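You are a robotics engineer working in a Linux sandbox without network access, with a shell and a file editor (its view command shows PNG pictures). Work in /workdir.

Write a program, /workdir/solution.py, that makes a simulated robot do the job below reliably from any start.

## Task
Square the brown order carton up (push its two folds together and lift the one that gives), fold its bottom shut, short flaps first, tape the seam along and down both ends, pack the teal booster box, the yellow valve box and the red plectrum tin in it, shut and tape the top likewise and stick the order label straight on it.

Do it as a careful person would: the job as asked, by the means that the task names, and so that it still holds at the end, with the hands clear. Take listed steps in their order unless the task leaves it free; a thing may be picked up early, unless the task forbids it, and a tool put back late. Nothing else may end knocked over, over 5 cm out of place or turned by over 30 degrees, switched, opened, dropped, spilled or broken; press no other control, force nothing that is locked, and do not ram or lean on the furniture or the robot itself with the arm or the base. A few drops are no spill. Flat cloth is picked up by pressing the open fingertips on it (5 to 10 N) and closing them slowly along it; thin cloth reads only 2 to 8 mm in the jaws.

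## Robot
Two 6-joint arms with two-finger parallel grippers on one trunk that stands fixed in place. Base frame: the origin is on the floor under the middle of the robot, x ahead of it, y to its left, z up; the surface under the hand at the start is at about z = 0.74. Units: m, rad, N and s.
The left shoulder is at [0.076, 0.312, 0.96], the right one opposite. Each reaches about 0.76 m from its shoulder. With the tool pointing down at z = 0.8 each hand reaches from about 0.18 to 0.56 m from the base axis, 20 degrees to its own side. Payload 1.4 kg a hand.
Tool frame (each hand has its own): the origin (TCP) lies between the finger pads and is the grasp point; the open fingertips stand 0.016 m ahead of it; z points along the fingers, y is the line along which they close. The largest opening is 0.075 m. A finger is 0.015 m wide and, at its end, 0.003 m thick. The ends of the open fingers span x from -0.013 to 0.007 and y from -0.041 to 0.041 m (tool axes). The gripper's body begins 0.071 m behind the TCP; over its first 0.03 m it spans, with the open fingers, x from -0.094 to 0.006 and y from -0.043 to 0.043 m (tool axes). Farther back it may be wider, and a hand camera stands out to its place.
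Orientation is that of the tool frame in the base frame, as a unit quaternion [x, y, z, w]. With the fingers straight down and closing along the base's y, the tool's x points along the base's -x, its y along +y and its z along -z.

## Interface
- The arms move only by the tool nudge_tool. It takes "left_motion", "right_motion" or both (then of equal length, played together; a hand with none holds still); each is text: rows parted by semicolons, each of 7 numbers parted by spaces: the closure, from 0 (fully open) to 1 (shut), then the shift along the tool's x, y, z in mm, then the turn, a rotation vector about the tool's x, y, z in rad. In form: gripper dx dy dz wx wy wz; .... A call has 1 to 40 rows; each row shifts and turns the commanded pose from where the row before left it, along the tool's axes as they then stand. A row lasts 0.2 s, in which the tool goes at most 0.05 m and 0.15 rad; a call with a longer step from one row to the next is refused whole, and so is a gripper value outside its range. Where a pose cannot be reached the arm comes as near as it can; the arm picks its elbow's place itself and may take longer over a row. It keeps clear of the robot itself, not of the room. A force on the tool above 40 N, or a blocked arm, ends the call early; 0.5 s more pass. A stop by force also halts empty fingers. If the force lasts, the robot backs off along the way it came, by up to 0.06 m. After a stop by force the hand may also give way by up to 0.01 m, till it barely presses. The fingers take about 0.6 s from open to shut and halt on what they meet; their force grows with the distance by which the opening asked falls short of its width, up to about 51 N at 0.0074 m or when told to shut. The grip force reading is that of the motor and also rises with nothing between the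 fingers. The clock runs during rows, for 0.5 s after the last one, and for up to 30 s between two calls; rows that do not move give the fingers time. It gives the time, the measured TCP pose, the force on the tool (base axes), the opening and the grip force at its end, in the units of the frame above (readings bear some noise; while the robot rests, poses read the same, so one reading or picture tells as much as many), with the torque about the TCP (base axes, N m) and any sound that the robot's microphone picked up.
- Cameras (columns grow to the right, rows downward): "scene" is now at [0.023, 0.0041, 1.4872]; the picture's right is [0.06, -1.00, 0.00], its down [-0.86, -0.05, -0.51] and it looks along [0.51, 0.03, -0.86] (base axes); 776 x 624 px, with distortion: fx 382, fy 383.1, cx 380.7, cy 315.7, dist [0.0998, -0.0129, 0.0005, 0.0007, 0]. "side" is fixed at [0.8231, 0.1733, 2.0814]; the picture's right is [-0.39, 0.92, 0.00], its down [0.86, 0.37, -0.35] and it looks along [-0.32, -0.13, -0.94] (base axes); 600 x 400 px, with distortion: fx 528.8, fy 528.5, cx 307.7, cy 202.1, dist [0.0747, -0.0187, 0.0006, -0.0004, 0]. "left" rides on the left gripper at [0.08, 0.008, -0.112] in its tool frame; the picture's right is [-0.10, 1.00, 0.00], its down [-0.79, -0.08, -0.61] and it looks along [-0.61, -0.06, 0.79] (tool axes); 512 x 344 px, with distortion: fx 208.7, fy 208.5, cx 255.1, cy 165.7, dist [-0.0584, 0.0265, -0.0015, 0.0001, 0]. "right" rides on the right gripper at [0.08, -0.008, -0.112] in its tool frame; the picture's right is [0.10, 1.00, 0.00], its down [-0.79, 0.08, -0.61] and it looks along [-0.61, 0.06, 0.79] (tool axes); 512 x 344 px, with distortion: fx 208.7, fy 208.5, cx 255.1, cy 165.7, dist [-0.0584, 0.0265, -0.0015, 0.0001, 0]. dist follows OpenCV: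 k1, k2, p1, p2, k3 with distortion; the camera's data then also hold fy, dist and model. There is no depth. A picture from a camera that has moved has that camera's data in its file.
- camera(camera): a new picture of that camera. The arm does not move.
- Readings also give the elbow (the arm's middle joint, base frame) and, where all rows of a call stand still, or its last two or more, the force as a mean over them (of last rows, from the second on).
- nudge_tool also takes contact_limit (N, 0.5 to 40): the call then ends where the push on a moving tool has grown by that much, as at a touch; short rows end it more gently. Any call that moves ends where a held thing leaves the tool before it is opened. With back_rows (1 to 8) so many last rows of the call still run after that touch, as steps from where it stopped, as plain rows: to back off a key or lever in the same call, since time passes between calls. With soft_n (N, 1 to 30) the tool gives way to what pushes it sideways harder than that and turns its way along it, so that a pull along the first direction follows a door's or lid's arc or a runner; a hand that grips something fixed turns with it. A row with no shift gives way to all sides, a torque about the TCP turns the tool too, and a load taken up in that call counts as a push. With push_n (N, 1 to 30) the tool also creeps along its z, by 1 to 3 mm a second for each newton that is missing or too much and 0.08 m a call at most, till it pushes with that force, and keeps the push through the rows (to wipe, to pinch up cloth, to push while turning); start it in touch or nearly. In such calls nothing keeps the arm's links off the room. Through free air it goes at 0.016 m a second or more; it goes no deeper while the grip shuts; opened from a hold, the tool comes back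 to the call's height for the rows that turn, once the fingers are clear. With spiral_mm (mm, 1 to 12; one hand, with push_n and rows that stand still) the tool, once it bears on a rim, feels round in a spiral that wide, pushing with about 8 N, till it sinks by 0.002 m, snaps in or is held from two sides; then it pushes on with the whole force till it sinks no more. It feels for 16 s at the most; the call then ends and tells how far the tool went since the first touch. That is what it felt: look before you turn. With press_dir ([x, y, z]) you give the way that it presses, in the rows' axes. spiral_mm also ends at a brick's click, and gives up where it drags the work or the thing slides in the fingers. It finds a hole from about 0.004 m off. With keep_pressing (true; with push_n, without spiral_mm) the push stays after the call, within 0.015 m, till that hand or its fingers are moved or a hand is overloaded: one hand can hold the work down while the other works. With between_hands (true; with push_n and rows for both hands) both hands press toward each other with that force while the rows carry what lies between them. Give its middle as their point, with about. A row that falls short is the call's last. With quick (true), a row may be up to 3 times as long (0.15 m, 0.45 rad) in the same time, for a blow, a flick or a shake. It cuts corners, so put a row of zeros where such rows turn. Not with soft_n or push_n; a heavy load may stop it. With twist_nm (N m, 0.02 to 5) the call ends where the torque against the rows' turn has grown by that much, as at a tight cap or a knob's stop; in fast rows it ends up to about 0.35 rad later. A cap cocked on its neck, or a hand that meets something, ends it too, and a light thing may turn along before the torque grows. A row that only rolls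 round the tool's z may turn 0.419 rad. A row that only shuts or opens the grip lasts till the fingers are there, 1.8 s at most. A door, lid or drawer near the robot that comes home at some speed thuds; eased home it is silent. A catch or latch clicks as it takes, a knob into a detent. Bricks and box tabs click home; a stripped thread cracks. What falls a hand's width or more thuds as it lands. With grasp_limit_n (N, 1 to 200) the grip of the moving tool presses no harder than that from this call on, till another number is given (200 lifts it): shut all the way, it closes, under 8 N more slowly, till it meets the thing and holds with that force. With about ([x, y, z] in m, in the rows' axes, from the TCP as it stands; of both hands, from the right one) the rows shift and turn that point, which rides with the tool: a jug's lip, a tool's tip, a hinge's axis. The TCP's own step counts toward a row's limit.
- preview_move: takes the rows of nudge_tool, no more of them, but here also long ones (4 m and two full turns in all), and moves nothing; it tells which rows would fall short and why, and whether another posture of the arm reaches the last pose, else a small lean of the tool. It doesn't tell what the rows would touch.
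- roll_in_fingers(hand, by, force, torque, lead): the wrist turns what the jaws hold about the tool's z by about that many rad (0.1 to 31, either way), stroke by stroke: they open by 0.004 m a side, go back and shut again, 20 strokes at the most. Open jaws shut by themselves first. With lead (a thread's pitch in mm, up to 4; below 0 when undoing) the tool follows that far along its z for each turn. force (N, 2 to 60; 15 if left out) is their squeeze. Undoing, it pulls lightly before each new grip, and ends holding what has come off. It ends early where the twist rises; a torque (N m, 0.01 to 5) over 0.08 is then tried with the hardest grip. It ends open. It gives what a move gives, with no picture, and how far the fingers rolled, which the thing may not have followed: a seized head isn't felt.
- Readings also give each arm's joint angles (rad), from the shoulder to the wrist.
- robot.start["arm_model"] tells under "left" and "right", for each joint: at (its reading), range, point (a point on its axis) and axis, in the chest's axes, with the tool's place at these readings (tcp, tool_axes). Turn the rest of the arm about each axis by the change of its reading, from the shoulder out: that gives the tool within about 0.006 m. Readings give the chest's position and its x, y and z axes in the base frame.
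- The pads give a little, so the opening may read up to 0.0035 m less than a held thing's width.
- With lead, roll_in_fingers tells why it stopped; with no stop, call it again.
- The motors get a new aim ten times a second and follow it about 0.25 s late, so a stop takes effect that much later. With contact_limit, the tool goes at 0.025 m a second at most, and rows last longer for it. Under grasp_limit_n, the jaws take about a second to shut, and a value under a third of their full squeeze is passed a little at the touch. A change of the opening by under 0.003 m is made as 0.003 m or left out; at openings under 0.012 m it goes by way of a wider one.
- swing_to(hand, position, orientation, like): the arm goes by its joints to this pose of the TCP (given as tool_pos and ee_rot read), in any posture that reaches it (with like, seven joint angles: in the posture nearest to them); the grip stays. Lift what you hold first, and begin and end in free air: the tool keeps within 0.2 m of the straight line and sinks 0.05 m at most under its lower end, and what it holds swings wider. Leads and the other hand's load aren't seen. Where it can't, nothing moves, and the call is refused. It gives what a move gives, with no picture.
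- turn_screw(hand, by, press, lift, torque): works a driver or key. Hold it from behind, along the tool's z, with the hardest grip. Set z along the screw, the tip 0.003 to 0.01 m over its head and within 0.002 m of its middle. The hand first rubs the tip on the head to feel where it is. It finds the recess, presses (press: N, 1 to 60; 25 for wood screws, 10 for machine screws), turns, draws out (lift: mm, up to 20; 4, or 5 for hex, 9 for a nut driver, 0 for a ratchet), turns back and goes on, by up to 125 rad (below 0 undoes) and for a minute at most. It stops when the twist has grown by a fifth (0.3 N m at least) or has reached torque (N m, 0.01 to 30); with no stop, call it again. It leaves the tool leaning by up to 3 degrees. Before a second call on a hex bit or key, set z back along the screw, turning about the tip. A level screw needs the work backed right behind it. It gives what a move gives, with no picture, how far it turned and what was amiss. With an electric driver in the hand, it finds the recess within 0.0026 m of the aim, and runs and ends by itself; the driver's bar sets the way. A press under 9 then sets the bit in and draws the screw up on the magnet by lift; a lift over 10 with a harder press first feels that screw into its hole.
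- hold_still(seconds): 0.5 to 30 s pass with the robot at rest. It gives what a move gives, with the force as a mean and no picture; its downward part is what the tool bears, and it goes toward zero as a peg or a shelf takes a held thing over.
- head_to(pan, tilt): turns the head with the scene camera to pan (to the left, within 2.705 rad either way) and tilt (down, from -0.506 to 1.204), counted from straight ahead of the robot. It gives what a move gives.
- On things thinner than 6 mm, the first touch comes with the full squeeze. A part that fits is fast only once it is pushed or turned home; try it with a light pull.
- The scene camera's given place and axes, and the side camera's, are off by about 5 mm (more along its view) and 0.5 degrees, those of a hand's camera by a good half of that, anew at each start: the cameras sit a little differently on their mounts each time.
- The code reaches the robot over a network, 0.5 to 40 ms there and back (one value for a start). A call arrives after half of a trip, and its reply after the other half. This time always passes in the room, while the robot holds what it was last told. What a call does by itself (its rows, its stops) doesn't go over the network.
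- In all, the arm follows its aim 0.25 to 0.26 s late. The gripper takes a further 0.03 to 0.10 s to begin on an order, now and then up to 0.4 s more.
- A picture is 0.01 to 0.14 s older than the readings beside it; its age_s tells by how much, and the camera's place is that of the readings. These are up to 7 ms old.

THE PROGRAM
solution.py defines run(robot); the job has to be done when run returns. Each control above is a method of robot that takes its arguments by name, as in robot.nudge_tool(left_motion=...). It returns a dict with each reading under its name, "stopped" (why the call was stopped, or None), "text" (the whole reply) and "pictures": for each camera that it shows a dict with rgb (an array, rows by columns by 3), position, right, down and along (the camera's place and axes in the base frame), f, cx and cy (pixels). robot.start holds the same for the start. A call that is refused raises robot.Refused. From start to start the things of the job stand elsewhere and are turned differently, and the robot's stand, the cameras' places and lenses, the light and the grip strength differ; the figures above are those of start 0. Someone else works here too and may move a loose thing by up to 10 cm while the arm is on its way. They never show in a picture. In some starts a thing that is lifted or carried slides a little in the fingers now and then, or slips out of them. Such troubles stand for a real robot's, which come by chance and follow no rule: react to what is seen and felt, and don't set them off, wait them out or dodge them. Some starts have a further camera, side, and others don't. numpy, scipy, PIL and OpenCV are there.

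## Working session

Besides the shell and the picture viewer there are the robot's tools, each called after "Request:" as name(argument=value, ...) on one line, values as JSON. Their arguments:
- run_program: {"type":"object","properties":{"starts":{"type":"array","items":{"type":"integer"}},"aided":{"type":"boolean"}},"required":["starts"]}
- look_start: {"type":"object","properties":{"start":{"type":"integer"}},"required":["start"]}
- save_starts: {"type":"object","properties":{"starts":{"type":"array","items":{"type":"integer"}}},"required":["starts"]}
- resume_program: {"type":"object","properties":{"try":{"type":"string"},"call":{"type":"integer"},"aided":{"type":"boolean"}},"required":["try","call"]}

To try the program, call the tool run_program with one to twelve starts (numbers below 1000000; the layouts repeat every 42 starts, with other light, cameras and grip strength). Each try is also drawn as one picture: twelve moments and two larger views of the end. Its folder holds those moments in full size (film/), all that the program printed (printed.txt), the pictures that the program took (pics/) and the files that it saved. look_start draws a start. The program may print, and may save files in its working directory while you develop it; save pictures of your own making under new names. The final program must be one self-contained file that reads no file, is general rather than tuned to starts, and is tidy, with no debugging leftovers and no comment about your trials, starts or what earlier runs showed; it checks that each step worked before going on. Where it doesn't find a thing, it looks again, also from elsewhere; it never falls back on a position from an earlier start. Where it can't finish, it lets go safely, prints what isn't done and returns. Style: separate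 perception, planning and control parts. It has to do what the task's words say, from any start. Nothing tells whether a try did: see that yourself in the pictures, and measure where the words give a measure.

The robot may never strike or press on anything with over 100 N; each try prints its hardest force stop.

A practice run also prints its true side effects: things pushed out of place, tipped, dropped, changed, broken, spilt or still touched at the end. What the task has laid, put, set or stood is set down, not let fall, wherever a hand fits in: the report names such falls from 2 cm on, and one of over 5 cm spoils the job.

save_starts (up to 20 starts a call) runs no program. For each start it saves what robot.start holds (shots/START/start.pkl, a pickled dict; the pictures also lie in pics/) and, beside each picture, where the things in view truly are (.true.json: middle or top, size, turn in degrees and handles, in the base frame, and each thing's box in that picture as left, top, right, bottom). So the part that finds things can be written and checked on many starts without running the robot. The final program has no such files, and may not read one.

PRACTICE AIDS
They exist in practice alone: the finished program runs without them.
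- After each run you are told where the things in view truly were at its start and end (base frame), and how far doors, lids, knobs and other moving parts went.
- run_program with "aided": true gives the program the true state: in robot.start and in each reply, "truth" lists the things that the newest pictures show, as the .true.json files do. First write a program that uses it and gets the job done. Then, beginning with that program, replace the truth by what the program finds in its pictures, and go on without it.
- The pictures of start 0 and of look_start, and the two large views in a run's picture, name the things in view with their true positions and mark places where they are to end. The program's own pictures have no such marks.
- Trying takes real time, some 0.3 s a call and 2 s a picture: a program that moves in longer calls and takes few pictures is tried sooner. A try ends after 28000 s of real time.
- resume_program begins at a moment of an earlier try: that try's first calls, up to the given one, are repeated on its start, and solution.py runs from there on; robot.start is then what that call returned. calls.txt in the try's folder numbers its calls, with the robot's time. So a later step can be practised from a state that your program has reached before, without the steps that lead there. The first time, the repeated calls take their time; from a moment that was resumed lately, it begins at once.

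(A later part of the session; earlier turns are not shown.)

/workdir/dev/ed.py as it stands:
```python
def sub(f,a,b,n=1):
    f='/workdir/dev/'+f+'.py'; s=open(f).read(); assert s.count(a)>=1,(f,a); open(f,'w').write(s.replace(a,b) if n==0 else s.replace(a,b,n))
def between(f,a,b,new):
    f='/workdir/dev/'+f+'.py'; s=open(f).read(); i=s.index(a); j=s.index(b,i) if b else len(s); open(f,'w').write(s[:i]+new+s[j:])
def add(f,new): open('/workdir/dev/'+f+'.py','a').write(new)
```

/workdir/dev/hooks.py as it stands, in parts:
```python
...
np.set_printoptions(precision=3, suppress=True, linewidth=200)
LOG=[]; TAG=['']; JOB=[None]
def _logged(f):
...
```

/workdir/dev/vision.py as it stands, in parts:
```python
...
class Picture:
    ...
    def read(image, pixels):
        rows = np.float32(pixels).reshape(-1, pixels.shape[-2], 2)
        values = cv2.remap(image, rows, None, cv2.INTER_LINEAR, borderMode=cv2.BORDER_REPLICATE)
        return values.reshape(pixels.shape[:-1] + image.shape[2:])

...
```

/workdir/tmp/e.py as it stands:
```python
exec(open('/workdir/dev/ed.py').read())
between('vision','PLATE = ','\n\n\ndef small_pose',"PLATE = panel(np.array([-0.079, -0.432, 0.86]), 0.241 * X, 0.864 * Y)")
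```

Request:
run_program(starts=[33,3,21,41], aided=true)

```text
start 33: the program ran to its end; ended at 130 s after 124 calls; force stops 0; side effects: none; picture: runs/071_start33/film.png
truly, at the start (base frame, m): brown order carton middle [0.425, -0.006, 0.742], turned -67.0 degrees; teal booster box middle [0.346, 0.263, 0.765], turned -91.0 degrees; brown order carton inside top [0.384, -0.023, 0.818], turned -67.0 degrees; yellow valve box middle [0.429, 0.262, 0.764], turned -91.0 degrees; red plectrum tin middle [0.511, 0.261, 0.755], turned -91.0 degrees; order label middle [0.712, -0.219, 0.815], turned -103.0 degrees; cress seedling middle [0.25, -0.72, 0.913], turned 80.0 degrees; order tray middle [0.428, 0.262, 0.746], turned -91.0 degrees; brown order carton left bottom flap middle [0.334, -0.007, 0.748], turned to 0.0 degrees (shut 90.0, open 0.0); brown order carton left wall middle [0.412, 0.027, 0.748], turned to 2.0 degrees (shut 90.0, open 0.0); red tape gun middle [0.496, -0.372, 0.769], turned 0.0 degrees; brown order carton front bottom flap middle [0.344, -0.041, 0.742], turned to 0.0 degrees (shut 90.0, open 0.0); brown order carton left top flap middle [0.49, 0.06, 0.748], turned to 0.0 degrees (shut 90.0, open 0.0); brown order carton right bottom flap middle [0.42, -0.209, 0.744], turned to -0.0 degrees (shut 90.0, open 0.0); brown order carton back bottom flap middle [0.402, -0.179, 0.751], turned to 0.0 degrees (shut 90.0, open 0.0); brown order carton front top flap middle [0.507, 0.029, 0.742], turned to 0.0 degrees (shut 90.0, open 0.0)
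truly, at the end (base frame, m): brown order carton middle [0.44, 0.04, 0.742], turned -88.0 degrees; teal booster box middle [0.346, 0.263, 0.765], turned -91.0 degrees; brown order carton inside top [0.396, 0.039, 0.818], turned -88.0 degrees; yellow valve box middle [0.427, 0.275, 0.764], turned -92.0 degrees; red plectrum tin middle [0.511, 0.261, 0.755], turned -91.0 degrees; order label middle [0.712, -0.219, 0.815], turned -103.0 degrees; cress seedling middle [0.25, -0.72, 0.913], turned 80.0 degrees; kitchen scale tare button middle [0.544, 0.545, 0.899], slid to -0.0 (shut 0.0, open 0.002); order tray middle [0.428, 0.262, 0.746], turned -91.0 degrees; red tape gun middle [0.496, -0.372, 0.769], turned 0.0 degrees; brown order carton back bottom flap middle [0.357, -0.112, 0.751], turned to 0.0 degrees (shut 90.0, open 0.0); kitchen scale middle [0.63, 0.6, 0.889], turned -90.0 degrees
truly, parts that move: brown order carton left bottom flap turns from 90 (shut) to 0 (open) degrees: 0 at the start, 0 to 0 on the way, 0 at the end; brown order carton left wall turns from 90 (shut) to 0 (open) degrees: 2 at the start, 2 to 2 on the way, 2 at the end; brown order carton front bottom flap turns from 90 (shut) to 0 (open) degrees: 0 at the start, 0 to 0.1 on the way, 0 at the end; brown order carton left top flap turns from 90 (shut) to 0 (open) degrees: 0 at the start, 0 to 0 on the way, 0 at the end; brown order carton right bottom flap turns from 90 (shut) to 0 (open) degrees: -0 at the start, -0 to -0 on the way, -0 at the end; brown order carton back bottom flap turns from 90 (shut) to 0 (open) degrees: 0 at the start, 0 to 0 on the way, 0 at the end; brown order carton front top flap turns from 90 (shut) to 0 (open) degrees: 0 at the start, 0 to 0.1 on the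 way, 0 at the end; kitchen scale tare button slides from 0 (shut) to 2 (open) mm: -0 at the start, -0 to -0 on the way, -0 at the end
0:finding the things 0.0 real 0
   > calibrate 3.5 None
   > gun 3.5 [ 404 -387  769] 0 err [1 1 0] 0 0.999
   > room 3.5 0.2640000000000001
   > label 3.5 [ 713 -219  815] -12 err [1 0 0] 1 0.715
   > tube 3.5 [423  -3] -67 a 4 err [-2  3] -0.3 None sup 0.75
   spot [ 0.43 -0.02] -30.0 crosswise [ 0.4  -0.02] -95.0
1:squaring the carton up 3.5 real 21
   > tube 3.5 [423  -3] -68 a 5 err [-2  3] -1.0 None sup 0.75
   > tube 28.3 [434  32] -90 a 3 err [0 0] -0.1 2.0 sup 0.75
   2 40.0 miss [ 0 -4 -1] [-3  7  0] F [ 0 -7 -3] [0 7 1]
   12 41.4 miss [ 0 -6  0] [-3  7 -4] F [  0 -13  -3] [ 0 13  1]
   12 42.7 miss [ 0 -9  0] [-4  9 -3] F [  0 -20  -3] [ 0 20  1]
   25 44.5 miss [ 0 -8  0] [-4  1 -8] F [  0 -18  -3] [ 0 20  1]
   35 46.0 miss [ 0 -6  0] [ -3  -9 -10] F [  0 -14  -3] [ 0 17  1]
   rise -0.0038 span 0.3498 shrunk -0.0043
   12 48.4 miss [ 0 -6  0] [-5  7  2] F [  0 -13  -3] [ 1 14 -2]
   2 49.7 miss [ 0 -4 -1] [0 6 3] F [ 0 -7 -4] [0 7 0]
   RETRY 51.2 the flat carton does not open
   > tube 61.8 [437  35] -89 a 2 err [1 0] -0.0 2.0 sup 0.78
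   2 72.9 miss [ 1 -7 -1] [-2  5 -2] F [ 0 -6 -2] [0 7 1]
   12 74.3 miss [ 1 -9  0] [-2  5 -6] F [  0 -13  -2] [ 0 14  1]
   12 76.1 miss [  1 -13   1] [-2  9 -4] F [  0 -24  -1] [ 0 25  1]
   25 77.8 miss [  1 -12   1] [ -2   1 -10] F [  0 -22  -1] [ 0 25  2]
   35 79.4 miss [  2 -11   0] [ -2  -9 -11] F [  0 -18  -2] [ 0 22  1]
   rise -0.0033 span 0.3452 shrunk -0.0044
   12 81.7 miss [ 1 -9  0] [-3  6  4] F [  0 -13  -2] [ 0 14 -4]
   2 83.1 miss [ 2 -7 -1] [1 5 4] F [ 0 -6 -2] [ 0  8 -1]
   RETRY 84.6 the flat carton does not open
   > tube 95.2 [438  36] -89 a 2 err [0 0] 0.2 2.0 sup 0.76
   2 107.9 miss [-4 -3 -1] [-3  8 -1] F [ 0 -7 -4] [0 7 1]
   12 109.2 miss [-4 -5 -1] [-2  8 -3] F [  0 -14  -4] [ 0 13  1]
   12 111.0 miss [-4 -9  1] [-1 13 -1] F [  0 -26  -3] [ 0 27  0]
   25 112.7 miss [-4 -9  0] [ 0  4 -8] F [  0 -24  -3] [-1 26 -1]
   35 114.3 miss [-4 -7  0] [ 2 -5 -6] F [  0 -21  -3] [ 0 24 -4]
   rise -0.0037 span 0.3455 shrunk -0.0038
   12 116.7 miss [-4 -5 -1] [-1  8  3] F [  0 -14  -4] [ 0 14 -1]
   2 118.0 miss [-4 -3 -1] [1 8 4] F [ 0 -7 -4] [0 7 0]
   RETRY 119.8 the flat carton does not open
FAILED 1:squaring the carton up the flat carton does not open

start 3: the program ran to its end; ended at 623 s after 542 calls; force stops 0; side effects: none; picture: runs/071_start3/film.png
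truly, at the start (base frame, m): brown order carton middle [0.385, 0.058, 0.742], turned -97.0 degrees; teal booster box middle [0.318, 0.26, 0.765], turned -21.0 degrees; brown order carton inside top [0.34, 0.063, 0.818], turned -97.0 degrees; yellow valve box middle [0.348, 0.337, 0.764], turned -21.0 degrees; red plectrum tin middle [0.378, 0.413, 0.755], turned -21.0 degrees; order label middle [0.618, -0.114, 0.815], turned -111.0 degrees; brown order carton back bottom flap middle [0.279, -0.081, 0.751], turned to 0.0 degrees (shut 90.0, open 0.0); brown order carton back wall middle [0.367, -0.091, 0.751], turned to 178.0 degrees (shut 90.0, open 0.0); brown order carton front bottom flap middle [0.296, 0.068, 0.742], turned to 0.0 degrees (shut 90.0, open 0.0); brown order carton left bottom flap middle [0.304, 0.102, 0.748], turned to 0.0 degrees (shut 90.0, open 0.0); brown order carton left wall middle [0.389, 0.093, 0.748], turned to 2.0 degrees (shut 90.0, open 0.0); order tray middle [0.348, 0.336, 0.746], turned -21.0 degrees; brown order carton back top flap middle [0.456, -0.101, 0.751], turned to 0.0 degrees (shut 90.0, open 0.0); brown order carton front top flap middle [0.473, 0.048, 0.742], turned to 0.0 degrees (shut 90.0, open 0.0); brown order carton left top flap middle [0.473, 0.083, 0.748], turned to 0.0 degrees (shut 90.0, open 0.0); red tape gun middle [0.446, -0.3, 0.769], turned 0.0 degrees
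truly, at the end (base frame, m): brown order carton middle [0.258, 0.042, 0.866], turned -59.0 degrees; teal booster box middle [0.319, 0.304, 0.765], turned -22.0 degrees; brown order carton inside top [0.323, 0.081, 0.911], turned -59.0 degrees; yellow valve box middle [0.35, 0.38, 0.764], turned -22.0 degrees; red plectrum tin middle [0.381, 0.456, 0.755], turned -22.0 degrees; order label middle [0.618, -0.114, 0.815], turned -111.0 degrees; cress seedling middle [0.2, -0.62, 0.913], turned 80.0 degrees; brown order carton left wall middle [0.268, 0.174, 0.866], turned to 87.4 degrees (shut 90.0, open 0.0); order tray middle [0.35, 0.38, 0.746], turned -22.0 degrees; brown order carton left bottom flap middle [0.286, 0.141, 0.909], turned to 96.7 degrees (shut 90.0, open 0.0); brown order carton left top flap middle [0.269, 0.174, 0.782], turned to 1.3 degrees (shut 90.0, open 0.0); kitchen scale tare button middle [0.494, 0.645, 0.899], slid to -0.0 (shut 0.0, open 0.002); brown order carton back bottom flap middle [0.368, 0.1, 0.942], turned to 49.3 degrees (shut 90.0, open 0.0); red tape gun middle [0.47, -0.333, 0.769], turned 53.0 degrees; brown order carton front bottom flap middle [0.281, 0.055, 0.944], turned to 44.9 degrees (shut 90.0, open 0.0); brown order carton back wall middle [0.393, 0.114, 0.866], turned to 92.6 degrees (shut 90.0, open 0.0)
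truly, parts that move: brown order carton back bottom flap turns from 90 (shut) to 0 (open) degrees: 0 at the start, -14.4 to 90.6 on the way, 49.3 at the end; brown order carton back wall turns from 90 (shut) to 0 (open) degrees: 178 at the start, 45 to 178 on the way, 92.6 at the end; brown order carton front bottom flap turns from 90 (shut) to 0 (open) degrees: 0 at the start, 0 to 90.8 on the way, 44.9 at the end; brown order carton left bottom flap turns from 90 (shut) to 0 (open) degrees: 0 at the start, 0 to 162.4 on the way, 96.7 at the end; brown order carton left wall turns from 90 (shut) to 0 (open) degrees: 2 at the start, 2 to 135 on the way, 87.4 at the end; brown order carton back top flap turns from 90 (shut) to 0 (open) degrees: 0 at the start, -0.3 to 3.6 on the way, 1.3 at the end; brown order carton front top flap turns from 90 (shut) to 0 (open) degrees: 0 at the start, -0.8 to 6.8 on the way, 0.6 at the end; brown order carton left top flap turns from 90 (shut) to 0 (open) degrees: 0 at the start, 0 to 2.3 on the way, 1.3 at the end
arm; short by 0.005 m and 0.0 rad; no clear posture reache
   0.139 0.012 440.1 [51 38 37] 66 F [10.5 -0.9 -0.9] L [1 0 0] true [49 42 38] 68 [167  75] -52.0
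  PV 440.1 right hand would fall short: row 1 (row 1: the arm would meet the other arm; short by 0.01 m and 0.0 rad; no clear posture reaches
   0.144 0.012 441.0 [51 38 37] 66 F [10.5 -1.  -0.9] L [1 0 0] true [50 44 37] 68 [167  75] -52.0
   0.126 -0.004 442.6 [45 34 42] 67 F [ 4.5 -1.4  0.1] L [1 0 0] true [47 37 40] 68 [166  75] -52.0
  PV 442.6 right hand would fall short: row 1 (row 1: the arm would meet the other arm; short by 0.007 m and 0.017 rad; another posture of th
   0.126 -0.040 444.4 [45 34 43] 68 F [ 4.8 -1.3  0.3] L [1 0 0] true [47 37 40] 68 [166  75] -52.0
   0.126 -0.075 445.4 [39 39 30] 70 F [ 5.4 -3.3 -2.5] L [1 0 1] true [38 42 30] 72 [166  76] -53.0
   0.126 -0.075 447.2 [40 32 20] 59 F [ 1.  -6.6 -3. ] L [1 0 1] true [41 35 21] 61 [166  72] -51.0
   0.126 -0.075 448.7 [38 28 15] 50 F [-2.4 -9.9 -5. ] L [1 0 1] true [40 29 16] 52 [165  71] -51.0
   0.126 -0.075 450.3 [35 21  9] 42 F [ -3.9 -11.7  -7.6] L [1 0 1] true [37 23 11] 43 [165  71] -50.0
   0.126 -0.075 451.9 [32 11  6] 33 F [ -4.7 -13.7 -11.2] L [1 0 1] true [33 13  9] 35 [165  71] -50.0
  PV 451.9 right hand would fall short: row 1 (row 1: the arm would meet the other arm; short by 0.016 m and 0.035 rad; no clear posture reac
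   lost aim right (np.float64(0.05543469553424756), np.float64(0.4819177615270424))
   > gun 489.4 [ 449 -448  769] 63 0.997
   > carton 489.4 [351  60] -51 93 96 54 87 err [-4  2] 0.4 90 bb=49 lb=97 lw=88 sup 0.7
   RETRY 489.4 the tape tore
   > gun_at_hand 504.6 [ 447 -447  764] 65 err [-2  2 -5] 2 1.0
   width 0.0219
   > gun 518.0 [ 428 -411  769] 54 err [-1  1  0] 0 0.998
   > carton 518.0 [350  60] -51 93 93 51 87 err [-3  1] 0.2 90 bb=49 fb=43 lb=97 lw=88 sup 0.72
   > gun_at_hand 529.7 [ 429 -409  766] 55 err [ 0  3 -3] 1 0.986
   width 0.0218
   > carton_has_moved 544.0 True 0.019 3.958 28.527 0.663 -14.513 0.272
   RETRY 544.0 the carton was moved
   > gun 570.6 [ 427 -419  769] 53 err [-1  1  0] 0 1.0
   > carton 570.6 [335  72] -54 90 90 48 42 err [-3  0] 0.5 90 bb=49 fb=43 lb=97 lw=87 sup 0.75
   > gun_at_hand 582.2 [ 427 -417  767] 54 err [-1  3 -2] 1 0.99
   width 0.0219
   > carton_has_moved 596.5 True 0.012 4.964 35.382 0.718 -10.58 0.306
   RETRY 596.5 the carton was moved
   > gun 623.4 [ 427 -417  769] 53 err [-1  1  0] 0 1.0
FAILED 5:taping the bottom the carton was moved

start 21: the program ran to its end; ended at 707 s after 661 calls; force stops 0; side effects: none; picture: runs/071_start21/film.png
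truly, at the start (base frame, m): brown order carton middle [0.385, 0.046, 0.742], turned -110.0 degrees; teal booster box middle [0.486, 0.321, 0.765], turned 95.0 degrees; brown order carton inside top [0.343, 0.061, 0.818], turned -110.0 degrees; yellow valve box middle [0.403, 0.314, 0.764], turned 95.0 degrees; red plectrum tin middle [0.321, 0.307, 0.755], turned 95.0 degrees; order label middle [0.603, -0.09, 0.815], turned -109.0 degrees; order tray middle [0.404, 0.314, 0.746], turned 95.0 degrees; cress seedling middle [0.2, -0.62, 0.913], turned 80.0 degrees; brown order carton left bottom flap middle [0.317, 0.108, 0.748], turned to 0.0 degrees (shut 90.0, open 0.0); red tape gun middle [0.446, -0.3, 0.769], turned 0.0 degrees; brown order carton front bottom flap middle [0.302, 0.076, 0.742], turned to 0.0 degrees (shut 90.0, open 0.0); brown order carton left wall middle [0.397, 0.079, 0.748], turned to 2.0 degrees (shut 90.0, open 0.0); brown order carton right top flap middle [0.403, -0.157, 0.744], turned to -0.0 degrees (shut 90.0, open 0.0); brown order carton left top flap middle [0.477, 0.05, 0.748], turned to 0.0 degrees (shut 90.0, open 0.0); brown order carton right wall middle [0.323, -0.128, 0.744], turned to 2.0 degrees (shut 90.0, open 0.0); heated propagator warmth selector middle [0.4, -0.721, 0.894], turned to 0.0 degrees (shut 0.0, open 150.0)
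truly, at the end (base frame, m): brown order carton middle [0.252, 0.086, 0.866], turned -35.0 degrees; teal booster box middle [0.486, 0.328, 0.765], turned 88.0 degrees; brown order carton inside top [0.295, 0.149, 0.911], turned -35.0 degrees; yellow valve box middle [0.403, 0.331, 0.764], turned 88.0 degrees; red plectrum tin middle [0.321, 0.333, 0.755], turned 88.0 degrees; order label middle [0.603, -0.09, 0.815], turned -109.0 degrees; cress seedling middle [0.2, -0.62, 0.913], turned 80.0 degrees; brown order carton left bottom flap middle [0.233, 0.195, 0.909], turned to 97.1 degrees (shut 90.0, open 0.0); brown order carton left wall middle [0.201, 0.215, 0.866], turned to 92.3 degrees (shut 90.0, open 0.0); brown order carton back bottom flap middle [0.312, 0.185, 0.917], turned to 90.1 degrees (shut 90.0, open 0.0); brown order carton back wall middle [0.334, 0.216, 0.866], turned to 87.7 degrees (shut 90.0, open 0.0); brown order carton left top flap middle [0.202, 0.215, 0.782], turned to 1.2 degrees (shut 90.0, open 0.0); brown order carton front bottom flap middle [0.273, 0.118, 0.917], turned to 90.4 degrees (shut 90.0, open 0.0); order tray middle [0.404, 0.331, 0.746], turned 88.0 degrees; heated propagator warmth selector middle [0.4, -0.721, 0.894], turned to 0.0 degrees (shut 0.0, open 150.0); brown order carton back top flap middle [0.334, 0.216, 0.778], turned to 0.5 degrees (shut 90.0, open 0.0)
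truly, parts that move: brown order carton left bottom flap turns from 90 (shut) to 0 (open) degrees: 0 at the start, 0 to 161.5 on the way, 97.1 at the end; brown order carton front bottom flap turns from 90 (shut) to 0 (open) degrees: 0 at the start, 0 to 90.6 on the way, 90.4 at the end; brown order carton left wall turns from 90 (shut) to 0 (open) degrees: 2 at the start, 2 to 135 on the way, 92.3 at the end; brown order carton right top flap turns from 90 (shut) to 0 (open) degrees: -0 at the start, -0 to -0 on the way, -0 at the end; brown order carton left top flap turns from 90 (shut) to 0 (open) degrees: 0 at the start, 0 to 1.4 on the way, 1.2 at the end; brown order carton right wall turns from 90 (shut) to 0 (open) degrees: 2 at the start, 2 to 135 on the way, 92.3 at the end; heated propagator warmth selector turns from 0 (shut) to 150 (open) degrees: 0 at the start, 0 to 0 on the way, 0 at the end; kitchen scale tare button slides from 0 (shut) to 2 (open) mm: -0 at the start, -0 to -0 on the way, -0 at the end

   0.129 0.012 643.7 [26 -3  6] 42 F [ 1.1 -1.2 -5. ] L [ -1   1 -20] true [29  0 11] 45 [68 72] -35.0 rip
  PV 643.7 right hand would fall short: row 1 (row 1: the arm would meet the other arm; short by 0.04 m and 0.087 rad; no clear posture reach
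   0.134 0.012 645.1 [26 -3  6] 42 F [ 1.  -1.3 -4.9] L [ -1   1 -20] true [29  0 11] 45 [68 72] -35.0
  PV 645.1 right hand would fall short: row 1 (row 1: the arm would meet the other arm; short by 0.043 m and 0.087 rad; no clear posture reac
   0.139 0.012 646.5 [26 -3  7] 42 F [ 1.  -1.3 -4.9] L [ -1   1 -20] true [29  0 11] 45 [68 72] -35.0
  PV 646.5 right hand would fall short: row 1 (row 1: the arm would meet the other arm; short by 0.033 m and 0.052 rad; no clear posture reac
   0.144 0.012 648.1 [27 -4  7] 42 F [ 1.  -1.2 -4.9] L [ -1   1 -20] true [29  0 11] 45 [68 72] -35.0
  PV 648.1 right hand would fall short: row 1 (row 1: the arm would meet the other arm; short by 0.038 m and 0.087 rad; no clear posture reac
   0.126 -0.004 650.2 [28 -4  6] 42 F [ 2.   0.6 -4.3] L [ -1   1 -20] true [31  0 11] 45 [68 72] -35.0
  PV 650.2 right hand would fall short: row 2 (row 2: the arm would meet the other arm; short by 0.008 m and 0.035 rad; no clear posture reac
   0.126 -0.040 652.6 [45  0  8] 46 F [ 1.4  1.5 -2. ] L [ -1   1 -19] true [49  4 12] 48 [68 72] -35.0 rip
  PV 652.6 right hand would fall short: row 2 (row 2: the arm would meet the other arm; short by 0.033 m and 0.122 rad; no clear posture reac
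   0.126 -0.075 654.8 [50  6  8] 51 F [ 1.5  1.3 -1.8] L [ -1   1 -19] true [55  8 11] 54 [68 72] -35.0
  PV 654.8 right hand would fall short: row 1 (row 1: the arm would meet the other arm; short by 0.036 m and 0.087 rad; another posture of th
   0.126 -0.075 656.9 [50  6  8] 51 F [ 1.4  0.7 -1.1] L [ -1   1 -19] true [55  8 11] 54 [68 72] -35.0
   0.126 -0.075 658.5 [44  4  8] 50 F [ 0.8 -0.1 -9.6] L [ -1   1 -20] true [50 10 12] 53 [68 72] -35.0
   0.126 -0.075 660.1 [37 -8  8] 41 F [ 1.5 -0.6 -9.6] L [ -1   1 -20] true [42 -3 12] 44 [68 72] -35.0 rip
   0.126 -0.075 661.8 [ 43 -24   8] 31 F [ 1.9 -0.3 -8.2] L [ -1   1 -20] true [ 45 -21  13] 34 [68 72] -35.0
  PV 671.4 right hand would fall short: row 3 (row 3: the arm would meet the other arm; short by 0.017 m and 0.017 rad; another posture of th
   > gun 697.9 [ 430 -414  769] 52 1.0
   > carton 697.9 [293 151] -35 102 102 66 90 err [4 0] 0.1 90 bb=90 fb=90 lb=97 lw=92 sup 0.69
   RETRY 697.9 the tape tore
FAILED 5:taping the bottom the tape tore

start 41: the program ran to its end; ended at 614 s after 519 calls; force stops 0; side effects: mo carton left is still touched; mo carton front bottom is still touched; picture: runs/071_start41/film.png
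truly, at the start (base frame, m): brown order carton middle [0.53, 0.091, 0.742], turned -96.0 degrees; teal booster box middle [0.47, 0.311, 0.765], turned -60.0 degrees; brown order carton inside top [0.485, 0.095, 0.818], turned -96.0 degrees; yellow valve box middle [0.542, 0.351, 0.764], turned -60.0 degrees; red plectrum tin middle [0.613, 0.392, 0.755], turned -60.0 degrees; order label middle [0.762, -0.123, 0.815], turned -105.0 degrees; brown order carton back bottom flap middle [0.425, -0.049, 0.751], turned to 0.0 degrees (shut 90.0, open 0.0); brown order carton right bottom flap middle [0.425, -0.084, 0.744], turned to -0.0 degrees (shut 90.0, open 0.0); brown order carton left bottom flap middle [0.449, 0.135, 0.748], turned to 0.0 degrees (shut 90.0, open 0.0); brown order carton front bottom flap middle [0.442, 0.1, 0.742], turned to 0.0 degrees (shut 90.0, open 0.0); brown order carton back wall middle [0.514, -0.058, 0.751], turned to 178.0 degrees (shut 90.0, open 0.0); order tray middle [0.541, 0.351, 0.746], turned -61.0 degrees; brown order carton left wall middle [0.534, 0.126, 0.748], turned to 2.0 degrees (shut 90.0, open 0.0); brown order carton back top flap middle [0.602, -0.068, 0.751], turned to 0.0 degrees (shut 90.0, open 0.0); brown order carton left top flap middle [0.618, 0.116, 0.748], turned to 0.0 degrees (shut 90.0, open 0.0); brown order carton front top flap middle [0.618, 0.081, 0.742], turned to 0.0 degrees (shut 90.0, open 0.0)
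truly, at the end (base frame, m): brown order carton middle [0.278, 0.007, 0.833], turned 3.0 degrees; teal booster box middle [0.47, 0.311, 0.765], turned -60.0 degrees; brown order carton inside top [0.249, 0.084, 0.867], turned 3.0 degrees; yellow valve box middle [0.542, 0.351, 0.764], turned -60.0 degrees; red plectrum tin middle [0.613, 0.392, 0.755], turned -60.0 degrees; order label middle [0.762, -0.123, 0.815], turned -105.0 degrees; cress seedling middle [0.35, -0.62, 0.913], turned 80.0 degrees; moisture meter middle [0.019, -0.618, 0.873], turned 170.0 degrees; brown order carton back wall middle [0.278, 0.161, 0.833], turned to 92.1 degrees (shut 90.0, open 0.0); brown order carton back bottom flap middle [0.248, 0.123, 0.874], turned to 89.2 degrees (shut 90.0, open 0.0); brown order carton right bottom flap middle [0.309, 0.088, 0.914], turned to 92.4 degrees (shut 90.0, open 0.0); brown order carton back top flap middle [0.332, 0.16, 0.762], turned to 1.4 degrees (shut 90.0, open 0.0); brown order carton right wall middle [0.367, 0.088, 0.901], turned to 87.9 degrees (shut 90.0, open 0.0); brown order carton left bottom flap middle [0.194, 0.08, 0.821], turned to 96.8 degrees (shut 90.0, open 0.0); brown order carton front bottom flap middle [0.246, 0.046, 0.872], turned to 90.2 degrees (shut 90.0, open 0.0); order tray middle [0.541, 0.351, 0.746], turned -61.0 degrees
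truly, parts that move: brown order carton back bottom flap turns from 90 (shut) to 0 (open) degrees: 0 at the start, -8.5 to 90.4 on the way, 89.2 at the end; brown order carton right bottom flap turns from 90 (shut) to 0 (open) degrees: -0 at the start, -0 to 155.4 on the way, 92.4 at the end; brown order carton left bottom flap turns from 90 (shut) to 0 (open) degrees: 0 at the start, 0 to 162.1 on the way, 96.8 at the end; brown order carton front bottom flap turns from 90 (shut) to 0 (open) degrees: 0 at the start, -1.4 to 90.5 on the way, 90.2 at the end; brown order carton back wall turns from 90 (shut) to 0 (open) degrees: 178 at the start, 45 to 178 on the way, 92.1 at the end; brown order carton left wall turns from 90 (shut) to 0 (open) degrees: 2 at the start, 2 to 135 on the way, 87.9 at the end; brown order carton back top flap turns from 90 (shut) to 0 (open) degrees: 0 at the start, -1.7 to 3.7 on the way, 1.4 at the end; brown order carton left top flap turns from 90 (shut) to 0 (open) degrees: 0 at the start, 0 to 1.4 on the way, 0.9 at the end
 [-122   18  -21] 4 F [ 1.9 -0.6 -0.8] L [ -4   0 -21] true [-126   26  -25] 8 [ 2 80] -27.0
   -0.035 0.012 462.1 [-114   22  -12] 16 F [ 7.2 -0.2  0.8] L [ -5   0 -22] true [-121   34   -9] 21 [ 6 79] -27.0
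   0.010 0.012 473.2 [ 37  38 -48] 18 F [-0.  -1.2 -0.9] L [ 1  0 -2] true [ 35  45 -47] 22 [181 110] -41.0
   0.050 0.012 476.4 [ 57  36 -44] 37 F [ 0.8 -0.9 -1. ] L [ 1  0 -2] true [ 58  44 -39] 40 [182  94] -32.0
   0.085 0.012 479.1 [ 67  24 -14] 53 F [ 2.  -1.3 -2.5] L [ 0  1 -2] true [70 39 -6] 55 [185  90] -28.0
   0.104 0.012 480.5 [79 21  3] 57 F [ 1.8 -1.9 -2.3] L [ 0  1 -2] true [83 35  9] 58 [184  89] -28.0
   0.109 0.012 481.5 [83 20  5] 57 F [ 2.2 -1.7 -2.3] L [ 0  1 -2] true [87 36 11] 58 [184  89] -28.0
   0.114 0.012 482.5 [87 19  8] 57 F [ 2.3 -1.7 -2.5] L [ 0  1 -2] true [91 35 15] 59 [184  89] -28.0
   0.119 0.012 483.4 [89 19 11] 57 F [ 3.3 -1.1 -2.3] L [ 0  1 -2] true [93 35 17] 59 [185  90] -28.0
   0.124 0.012 484.4 [92 20 13] 58 F [ 3.6 -1.  -2.5] L [ 0  1 -2] true [96 37 18] 59 [185  90] -28.0
   0.129 0.012 485.4 [95 20 15] 58 F [ 4.3 -0.6 -2.3] L [ 0  1 -2] true [98 37 21] 60 [185  90] -28.0
   0.134 0.012 486.3 [98 21 17] 59 F [ 4.8 -0.3 -2.7] L [ 0  1 -2] true [101  38  24] 60 [185  90] -28.0
   0.139 0.012 487.3 [100  22  19] 60 F [ 5.6  0.  -2.9] L [ 0  1 -2] true [103  37  25] 61 [185  90] -28.0
   0.144 0.012 488.3 [102  22  21] 60 F [ 6.9  0.8 -2.8] L [ 0  1 -2] true [106  37  27] 62 [185  90] -28.0 rip
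   0.126 -0.004 489.8 [87 19 15] 61 F [-1.8 -2.  -1.8] L [ 0  1 -2] true [93 35 22] 63 [183  89] -28.0
   0.126 -0.040 491.6 [74 20  2] 64 F [ 0.5 -0.8 -5.3] L [ 0  1 -2] true [80 38  8] 65 [183  88] -28.0
   0.126 -0.075 493.4 [65 17 -3] 66 F [ 0.2 -1.7 -9.5] L [ 0  1 -2] true [71 38  1] 66 [183  88] -28.0 snap
   0.126 -0.075 495.2 [ 62  16 -23] 54 F [-0.2 -2.2 -6.4] L [ 0  1 -2] true [ 67  33 -18] 55 [183  88] -28.0
   0.126 -0.075 496.8 [ 62  11 -37] 46 F [ 1.9 -0.6 -3.2] L [ 0  1 -2] true [ 65  24 -32] 48 [183  88] -28.0
   0.126 -0.075 498.3 [ 58   8 -46] 39 F [ 3.2  0.4 -0.8] L [ 0  1 -2] true [ 59  19 -40] 42 [183  88] -28.0
   0.126 -0.075 499.9 [ 56   1 -50] 31 F [3.1 0.7 0.1] L [ 0  1 -2] true [ 58   9 -45] 34 [183  88] -28.0
   > gun 533.9 [ 518 -421  769] 57 0.97
   > carton FAILED the carton is not to be seen []
   RETRY 533.9 the carton is not to be seen
   > carton FAILED the carton is not to be seen []
   RETRY 574.6 the carton is not to be seen
FAILED 5:taping the bottom the carton is not to be seen
```

```bash
cd /workdir
python3 - <<'E'
exec(open('/workdir/dev/ed.py').read())
sub('hooks',"LOG=[]; TAG=","import builtins\n_F=open('detail.txt','w')\ndef print(*a):\n    builtins.print(*a,file=_F,flush=True)\n    if any(k in ' '.join(map(str,a[:3])) for k in('RETRY','FAILED','END','Traceback')): builtins.print(TAG[0][:2],*a)\nLOG=[]; TAG=")
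E
awk '/^5:tap/{f=1} f' runs/071_start3/printed.txt | head -42 | cut -c1-150; echo; awk '/^5:tap/{f=1} f' runs/071_start21/printed.txt | head -50 | cut -c1-150
```

```text
5:taping the bottom 346.6 real 673
   > gun_at_hand 353.3 [ 350 -318  765] 1 err [-2 -1 -4] 1 1.0
   width 0.0219
   > gun 368.9 [ 428 -411  769] 53 err [0 1 0] 0 1.0
   > gun_at_hand 380.7 [ 428 -408  767] 54 err [ 0  4 -2] 1 0.992
   width 0.0219
   > held_gun 398.6 [11 14  0] err [ 6 -1 -6] 0.707
   -0.150 -0.055 402.1 [-145    3  -59] 2 F [-0.2 -0.4  0.1] L [ -4   0 -22] true [-141    7  -54] 4 [-3 73] -37.0
   -0.126 -0.055 403.9 [-123    3  -61] 1 F [6.  0.1 0.9] L [ -4   0 -22] true [-127    4  -57] 4 [-3 73] -37.0
   ahead -0.0045
   -0.126 -0.035 405.2 [-119    0  -37] 1 F [5.8 0.2 1.7] L [ -4   0 -22] true [-127    2  -33] 4 [-3 73] -37.0 rip
   -0.126 -0.014 406.6 [-120   -4  -13] 1 F [4.7 0.4 1.2] L [ -4   0 -22] true [-126   -1   -7] 4 [-3 73] -37.0 rip
   -0.126 -0.006 407.8 [-118   -3   -1] 1 F [ 1.   0.  -0.2] L [ -4   0 -22] true [-122   -1    4] 4 [-3 73] -37.0
   -0.126 -0.002 408.8 [-117   -1    0] 1 F [1.  0.5 0.6] L [ -4   0 -22] true [-122    2    5] 4 [-3 73] -37.0
   -0.126 0.002 409.7 [-115    1    3] 1 F [0.9 0.4 0.6] L [ -4   0 -22] true [-119    4    8] 3 [-3 73] -37.0
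   -0.104 0.012 411.3 [-124   25  -17] 5 F [ 2.  -0.1 -0.8] L [ -4   0 -22] true [-129   27  -13] 8 [-3 73] -37.0
   -0.035 0.012 414.3 [-121   29  -23] 17 F [7.8 0.8 2.1] L [ -4   0 -22] true [-127   31  -17] 19 [-1 74] -38.0
   0.010 0.012 425.6 [  5  36 -36] 24 F [ 0.7 -1.  -1.3] L [ 1 -1  1] true [  5  37 -33] 26 [159  83] -51.0
   0.050 0.012 428.8 [ 7 28 -6] 45 F [ 4.1 -0.4 -1.7] L [ 1 -1  1] true [ 7 29 -3] 46 [159  79] -49.0
   0.085 0.012 431.6 [32 25 11] 60 F [ 6.8  0.  -1.8] L [ 1 -1  1] true [31 29 12] 62 [158  77] -49.0
   0.104 0.012 433.1 [37 31 25] 64 F [ 9.  -0.8  0.1] L [1 0 1] true [35 35 26] 65 [161  77] -49.0
   0.109 0.012 434.2 [38 31 28] 64 F [ 9.7 -0.1 -0.2] L [1 0 1] true [36 34 28] 66 [161  76] -49.0
   0.114 0.012 435.2 [42 33 31] 64 F [ 9.  -0.6 -1. ] L [1 0 1] true [41 37 31] 66 [163  76] -50.0
   0.119 0.012 436.2 [43 33 33] 65 F [ 9.9 -0.2 -0.9] L [1 0 1] true [41 38 33] 67 [164  76] -50.0
   0.124 0.012 437.1 [47 35 35] 65 F [ 9.7 -0.6 -1.1] L [1 0 1] true [45 40 36] 67 [165  76] -51.0
   0.129 0.012 438.1 [50 34 36] 66 F [10.1 -0.3 -1.3] L [1 0 1] true [49 38 36] 67 [166  75] -51.0
   0.134 0.012 439.1 [51 38 37] 66 F [10.5 -0.9 -0.9] L [1 0 0] true [49 42 38] 68 [167  75] -52.0
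  PV 439.1 right hand would fall short: row 1 (row 1: the arm would meet the other arm; short by 0.005 m and 0.0 rad; no clear posture reache
   0.139 0.012 440.1 [51 38 37] 66 F [10.5 -0.9 -0.9] L [1 0 0] true [49 42 38] 68 [167  75] -52.0
  PV 440.1 right hand would fall short: row 1 (row 1: the arm would meet the other arm; short by 0.01 m and 0.0 rad; no clear posture reaches
   0.144 0.012 441.0 [51 38 37] 66 F [10.5 -1.  -0.9] L [1 0 0] true [50 44 37] 68 [167  75] -52.0
   0.126 -0.004 442.6 [45 34 42] 67 F [ 4.5 -1.4  0.1] L [1 0 0] true [47 37 40] 68 [166  75] -52.0
  PV 442.6 right hand would fall short: row 1 (row 1: the arm would meet the other arm; short by 0.007 m and 0.017 rad; another posture of th
   0.126 -0.040 444.4 [45 34 43] 68 F [ 4.8 -1.3  0.3] L [1 0 0] true [47 37 40] 68 [166  75] -52.0
   0.126 -0.075 445.4 [39 39 30] 70 F [ 5.4 -3.3 -2.5] L [1 0 1] true [38 42 30] 72 [166  76] -53.0
   0.126 -0.075 447.2 [40 32 20] 59 F [ 1.  -6.6 -3. ] L [1 0 1] true [41 35 21] 61 [166  72] -51.0
   0.126 -0.075 448.7 [38 28 15] 50 F [-2.4 -9.9 -5. ] L [1 0 1] true [40 29 16] 52 [165  71] -51.0
   0.126 -0.075 450.3 [35 21  9] 42 F [ -3.9 -11.7  -7.6] L [1 0 1] true [37 23 11] 43 [165  71] -50.0
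   0.126 -0.075 451.9 [32 11  6] 33 F [ -4.7 -13.7 -11.2] L [1 0 1] true [33 13  9] 35 [165  71] -50.0
  PV 451.9 right hand would fall short: row 1 (row 1: the arm would meet the other arm; short by 0.016 m and 0.035 rad; no clear posture reac
   lost aim right (np.float64(0.05543469553424756), np.float64(0.4819177615270424))
   > gun 489.4 [ 449 -448  769] 63 0.997

5:taping the bottom 266.3 real 505
   > gun_at_hand 273.6 [ 351 -319  762] 4 err [-1 -2 -7] 4 1.0
   width 0.0218
   > gun 289.3 [ 428 -409  769] 51 err [-1  1  0] -1 1.0
   > gun_at_hand 300.6 [ 430 -405  765] 55 err [ 1  5 -4] 3 1.0
   width 0.0218
   > held_gun 319.1 [-6  9  4] err [ 0  0 -3] 0.709
   -0.150 -0.055 322.8 [-148    2  -53] 3 F [-0.1 -1.6 -1.3] L [ -3   0 -21] true [-146    4  -50] 3 [ 2 75] -38.0
   -0.126 -0.055 324.6 [-121    2  -62] 1 F [5.7 0.2 1.1] L [ -4   0 -21] true [-127    5  -61] 2 [ 2 74] -38.0
   ahead -0.0023
   -0.126 -0.035 326.0 [-119    0  -41] 1 F [5.4 1.1 2.8] L [ -4   0 -21] true [-126    3  -41] 2 [ 2 74] -38.0 rip
   -0.126 -0.014 327.5 [-120   -1  -18] 1 F [4.5 0.7 2.3] L [ -4   0 -21] true [-127    0  -17] 2 [ 2 74] -38.0 rip
   -0.126 -0.006 328.7 [-122    0  -11] 1 F [1.2 0.9 1.7] L [ -3   0 -21] true [-127   -1  -11] 2 [ 2 74] -38.0
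   -0.126 -0.002 329.7 [-122    1   -9] 1 F [1.3 1.2 2.1] L [ -3   0 -21] true [-126    3   -9] 2 [ 2 74] -38.0
   -0.126 0.002 330.7 [-122    1   -7] 1 F [1.3 1.5 2.2] L [ -3   0 -21] true [-126    3   -7] 2 [ 2 74] -38.0
   -0.126 0.006 331.8 [-119   -2    1] 1 F [1.  1.1 1.3] L [ -3   0 -21] true [-124    1    2] 2 [ 2 74] -38.0
   -0.126 0.010 332.8 [-115    0    6] 0 F [0.8 0.8 1.3] L [ -3   0 -21] true [-119    2    7] 1 [ 2 74] -38.0
   -0.104 0.012 334.5 [-121   19  -20] 5 F [ 1.7  0.7 -0.1] L [ -3   0 -21] true [-125   21  -18] 6 [ 2 74] -38.0 rip
   -0.035 0.012 337.6 [-119   23  -23] 17 F [7.7 1.5 2.2] L [ -3   0 -21] true [-128   27  -20] 19 [ 2 74] -38.0
   0.010 0.012 348.8 [-12  28 -27] 26 F [ 1.7 -0.7 -1.8] L [ 1  0 -2] true [-16  30 -25] 27 [133  90] -47.0 snap
  PV 348.8 right hand would fall short: row 11 (row 11: the arm would meet the other arm; short by 0.003 m and 0.0 rad; no clear posture reac
   0.050 0.012 352.0 [  3  26 -11] 43 F [ 3.2 -1.1 -2.7] L [ 1  0 -2] true [ 2 31 -8] 44 [133  85] -46.0 rip
  PV 352.0 right hand would fall short: row 1 (row 1: the arm would meet the other arm; short by 0.019 m and 0.052 rad; no clear posture reac
   0.085 0.012 354.9 [  3  26 -11] 43 F [ 3.1 -1.2 -2.8] L [ 1  0 -2] true [ 2 31 -8] 44 [133  85] -46.0
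  PV 354.9 right hand would fall short: row 1 (row 1: the arm would meet the other arm; short by 0.028 m and 0.07 rad; no clear posture reach
   0.104 0.012 356.9 [  3  26 -10] 43 F [ 3.1 -1.4 -2.8] L [ 1  0 -2] true [ 2 30 -9] 44 [133  85] -46.0
  PV 356.9 right hand would fall short: row 1 (row 1: the arm would meet the other arm; short by 0.035 m and 0.087 rad; no clear posture reac
   0.109 0.012 358.3 [  3  26 -10] 43 F [ 2.9 -2.  -2.6] L [ 1  0 -2] true [ 3 31 -9] 44 [133  85] -46.0
  PV 358.3 right hand would fall short: row 1 (row 1: the arm would meet the other arm; short by 0.037 m and 0.087 rad; no clear posture reac
   0.114 0.012 359.8 [  3  26 -11] 43 F [ 2.7 -2.  -2.5] L [ 1  0 -2] true [ 3 31 -9] 44 [133  85] -46.0
  PV 359.8 right hand would fall short: row 1 (row 1: the arm would meet the other arm; short by 0.038 m and 0.087 rad; no clear posture reac
   0.119 0.012 361.2 [  3  26 -11] 43 F [ 2.7 -2.  -2.4] L [ 1  0 -2] true [ 3 31 -9] 44 [133  85] -46.0
  PV 361.2 right hand would fall short: row 1 (row 1: the arm would meet the other arm; short by 0.04 m and 0.087 rad; no clear posture reach
   0.124 0.012 362.6 [  3  26 -11] 43 F [ 2.7 -2.  -2.4] L [ 1  0 -1] true [ 3 31 -9] 44 [133  85] -46.0
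  PV 362.6 right hand would fall short: row 1 (row 1: the arm would meet the other arm; short by 0.041 m and 0.087 rad; no clear posture reac
   0.129 0.012 364.0 [  3  26 -11] 43 F [ 2.7 -2.  -2.4] L [ 1  0 -1] true [ 3 31 -9] 44 [133  85] -46.0
  PV 364.0 right hand would fall short: row 1 (row 1: the arm would meet the other arm; short by 0.043 m and 0.087 rad; no clear posture reac
   0.134 0.012 365.4 [  3  26 -11] 43 F [ 2.7 -2.  -2.4] L [ 1  0 -1] true [ 1 32 -8] 44 [133  85] -46.0
  PV 365.4 right hand would fall short: row 1 (row 1: the arm would meet the other arm; short by 0.033 m and 0.07 rad; no clear posture reach
   0.139 0.012 367.1 [  3  25 -11] 43 F [ 2.6 -2.1 -2.5] L [ 1  0 -1] true [ 1 32 -8] 44 [133  85] -46.0
  PV 367.1 right hand would fall short: row 1 (row 1: the arm would meet the other arm; short by 0.034 m and 0.07 rad; no clear posture reach
   0.144 0.012 368.7 [  3  25 -11] 43 F [ 2.7 -2.  -2.4] L [ 1  0 -1] true [ 1 32 -8] 44 [133  85] -46.0
  PV 368.7 right hand would fall short: row 1 (row 1: the arm would meet the other arm; short by 0.04 m and 0.105 rad; no clear posture reach
   0.126 -0.011 370.7 [  3  25 -11] 43 F [ 4.  -0.2 -1.3] L [ 1  0 -1] true [ 1 32 -8] 44 [133  85] -46.0
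  PV 370.7 right hand would fall short: row 1 (row 1: the arm would meet the other arm; short by 0.021 m and 0.105 rad; no clear posture reac
   0.126 -0.040 373.0 [  3  25 -11] 43 F [ 4.7  0.4 -0.2] L [ 1  0 -1] true [ 0 30 -8] 45 [133  85] -46.0
  PV 373.0 right hand would fall short: row 1 (row 1: the arm would meet the other arm; short by 0.018 m and 0.07 rad; no clear posture reach
   0.126 -0.075 375.4 [  3  25 -11] 43 F [ 4.7  0.4 -0.2] L [ 1  0 -1] true [ 0 30 -8] 45 [133  85] -46.0
  PV 375.4 right hand would fall short: row 3 (row 3: the arm would meet the other arm; short by 0.014 m and 0.052 rad; another posture of th
   0.126 -0.075 377.6 [ 4 35 -8] 63 F [ 8.2  0.5 -1.2] L [ 1  0 -1] true [ 2 42 -5] 65 [133  85] -46.0
```

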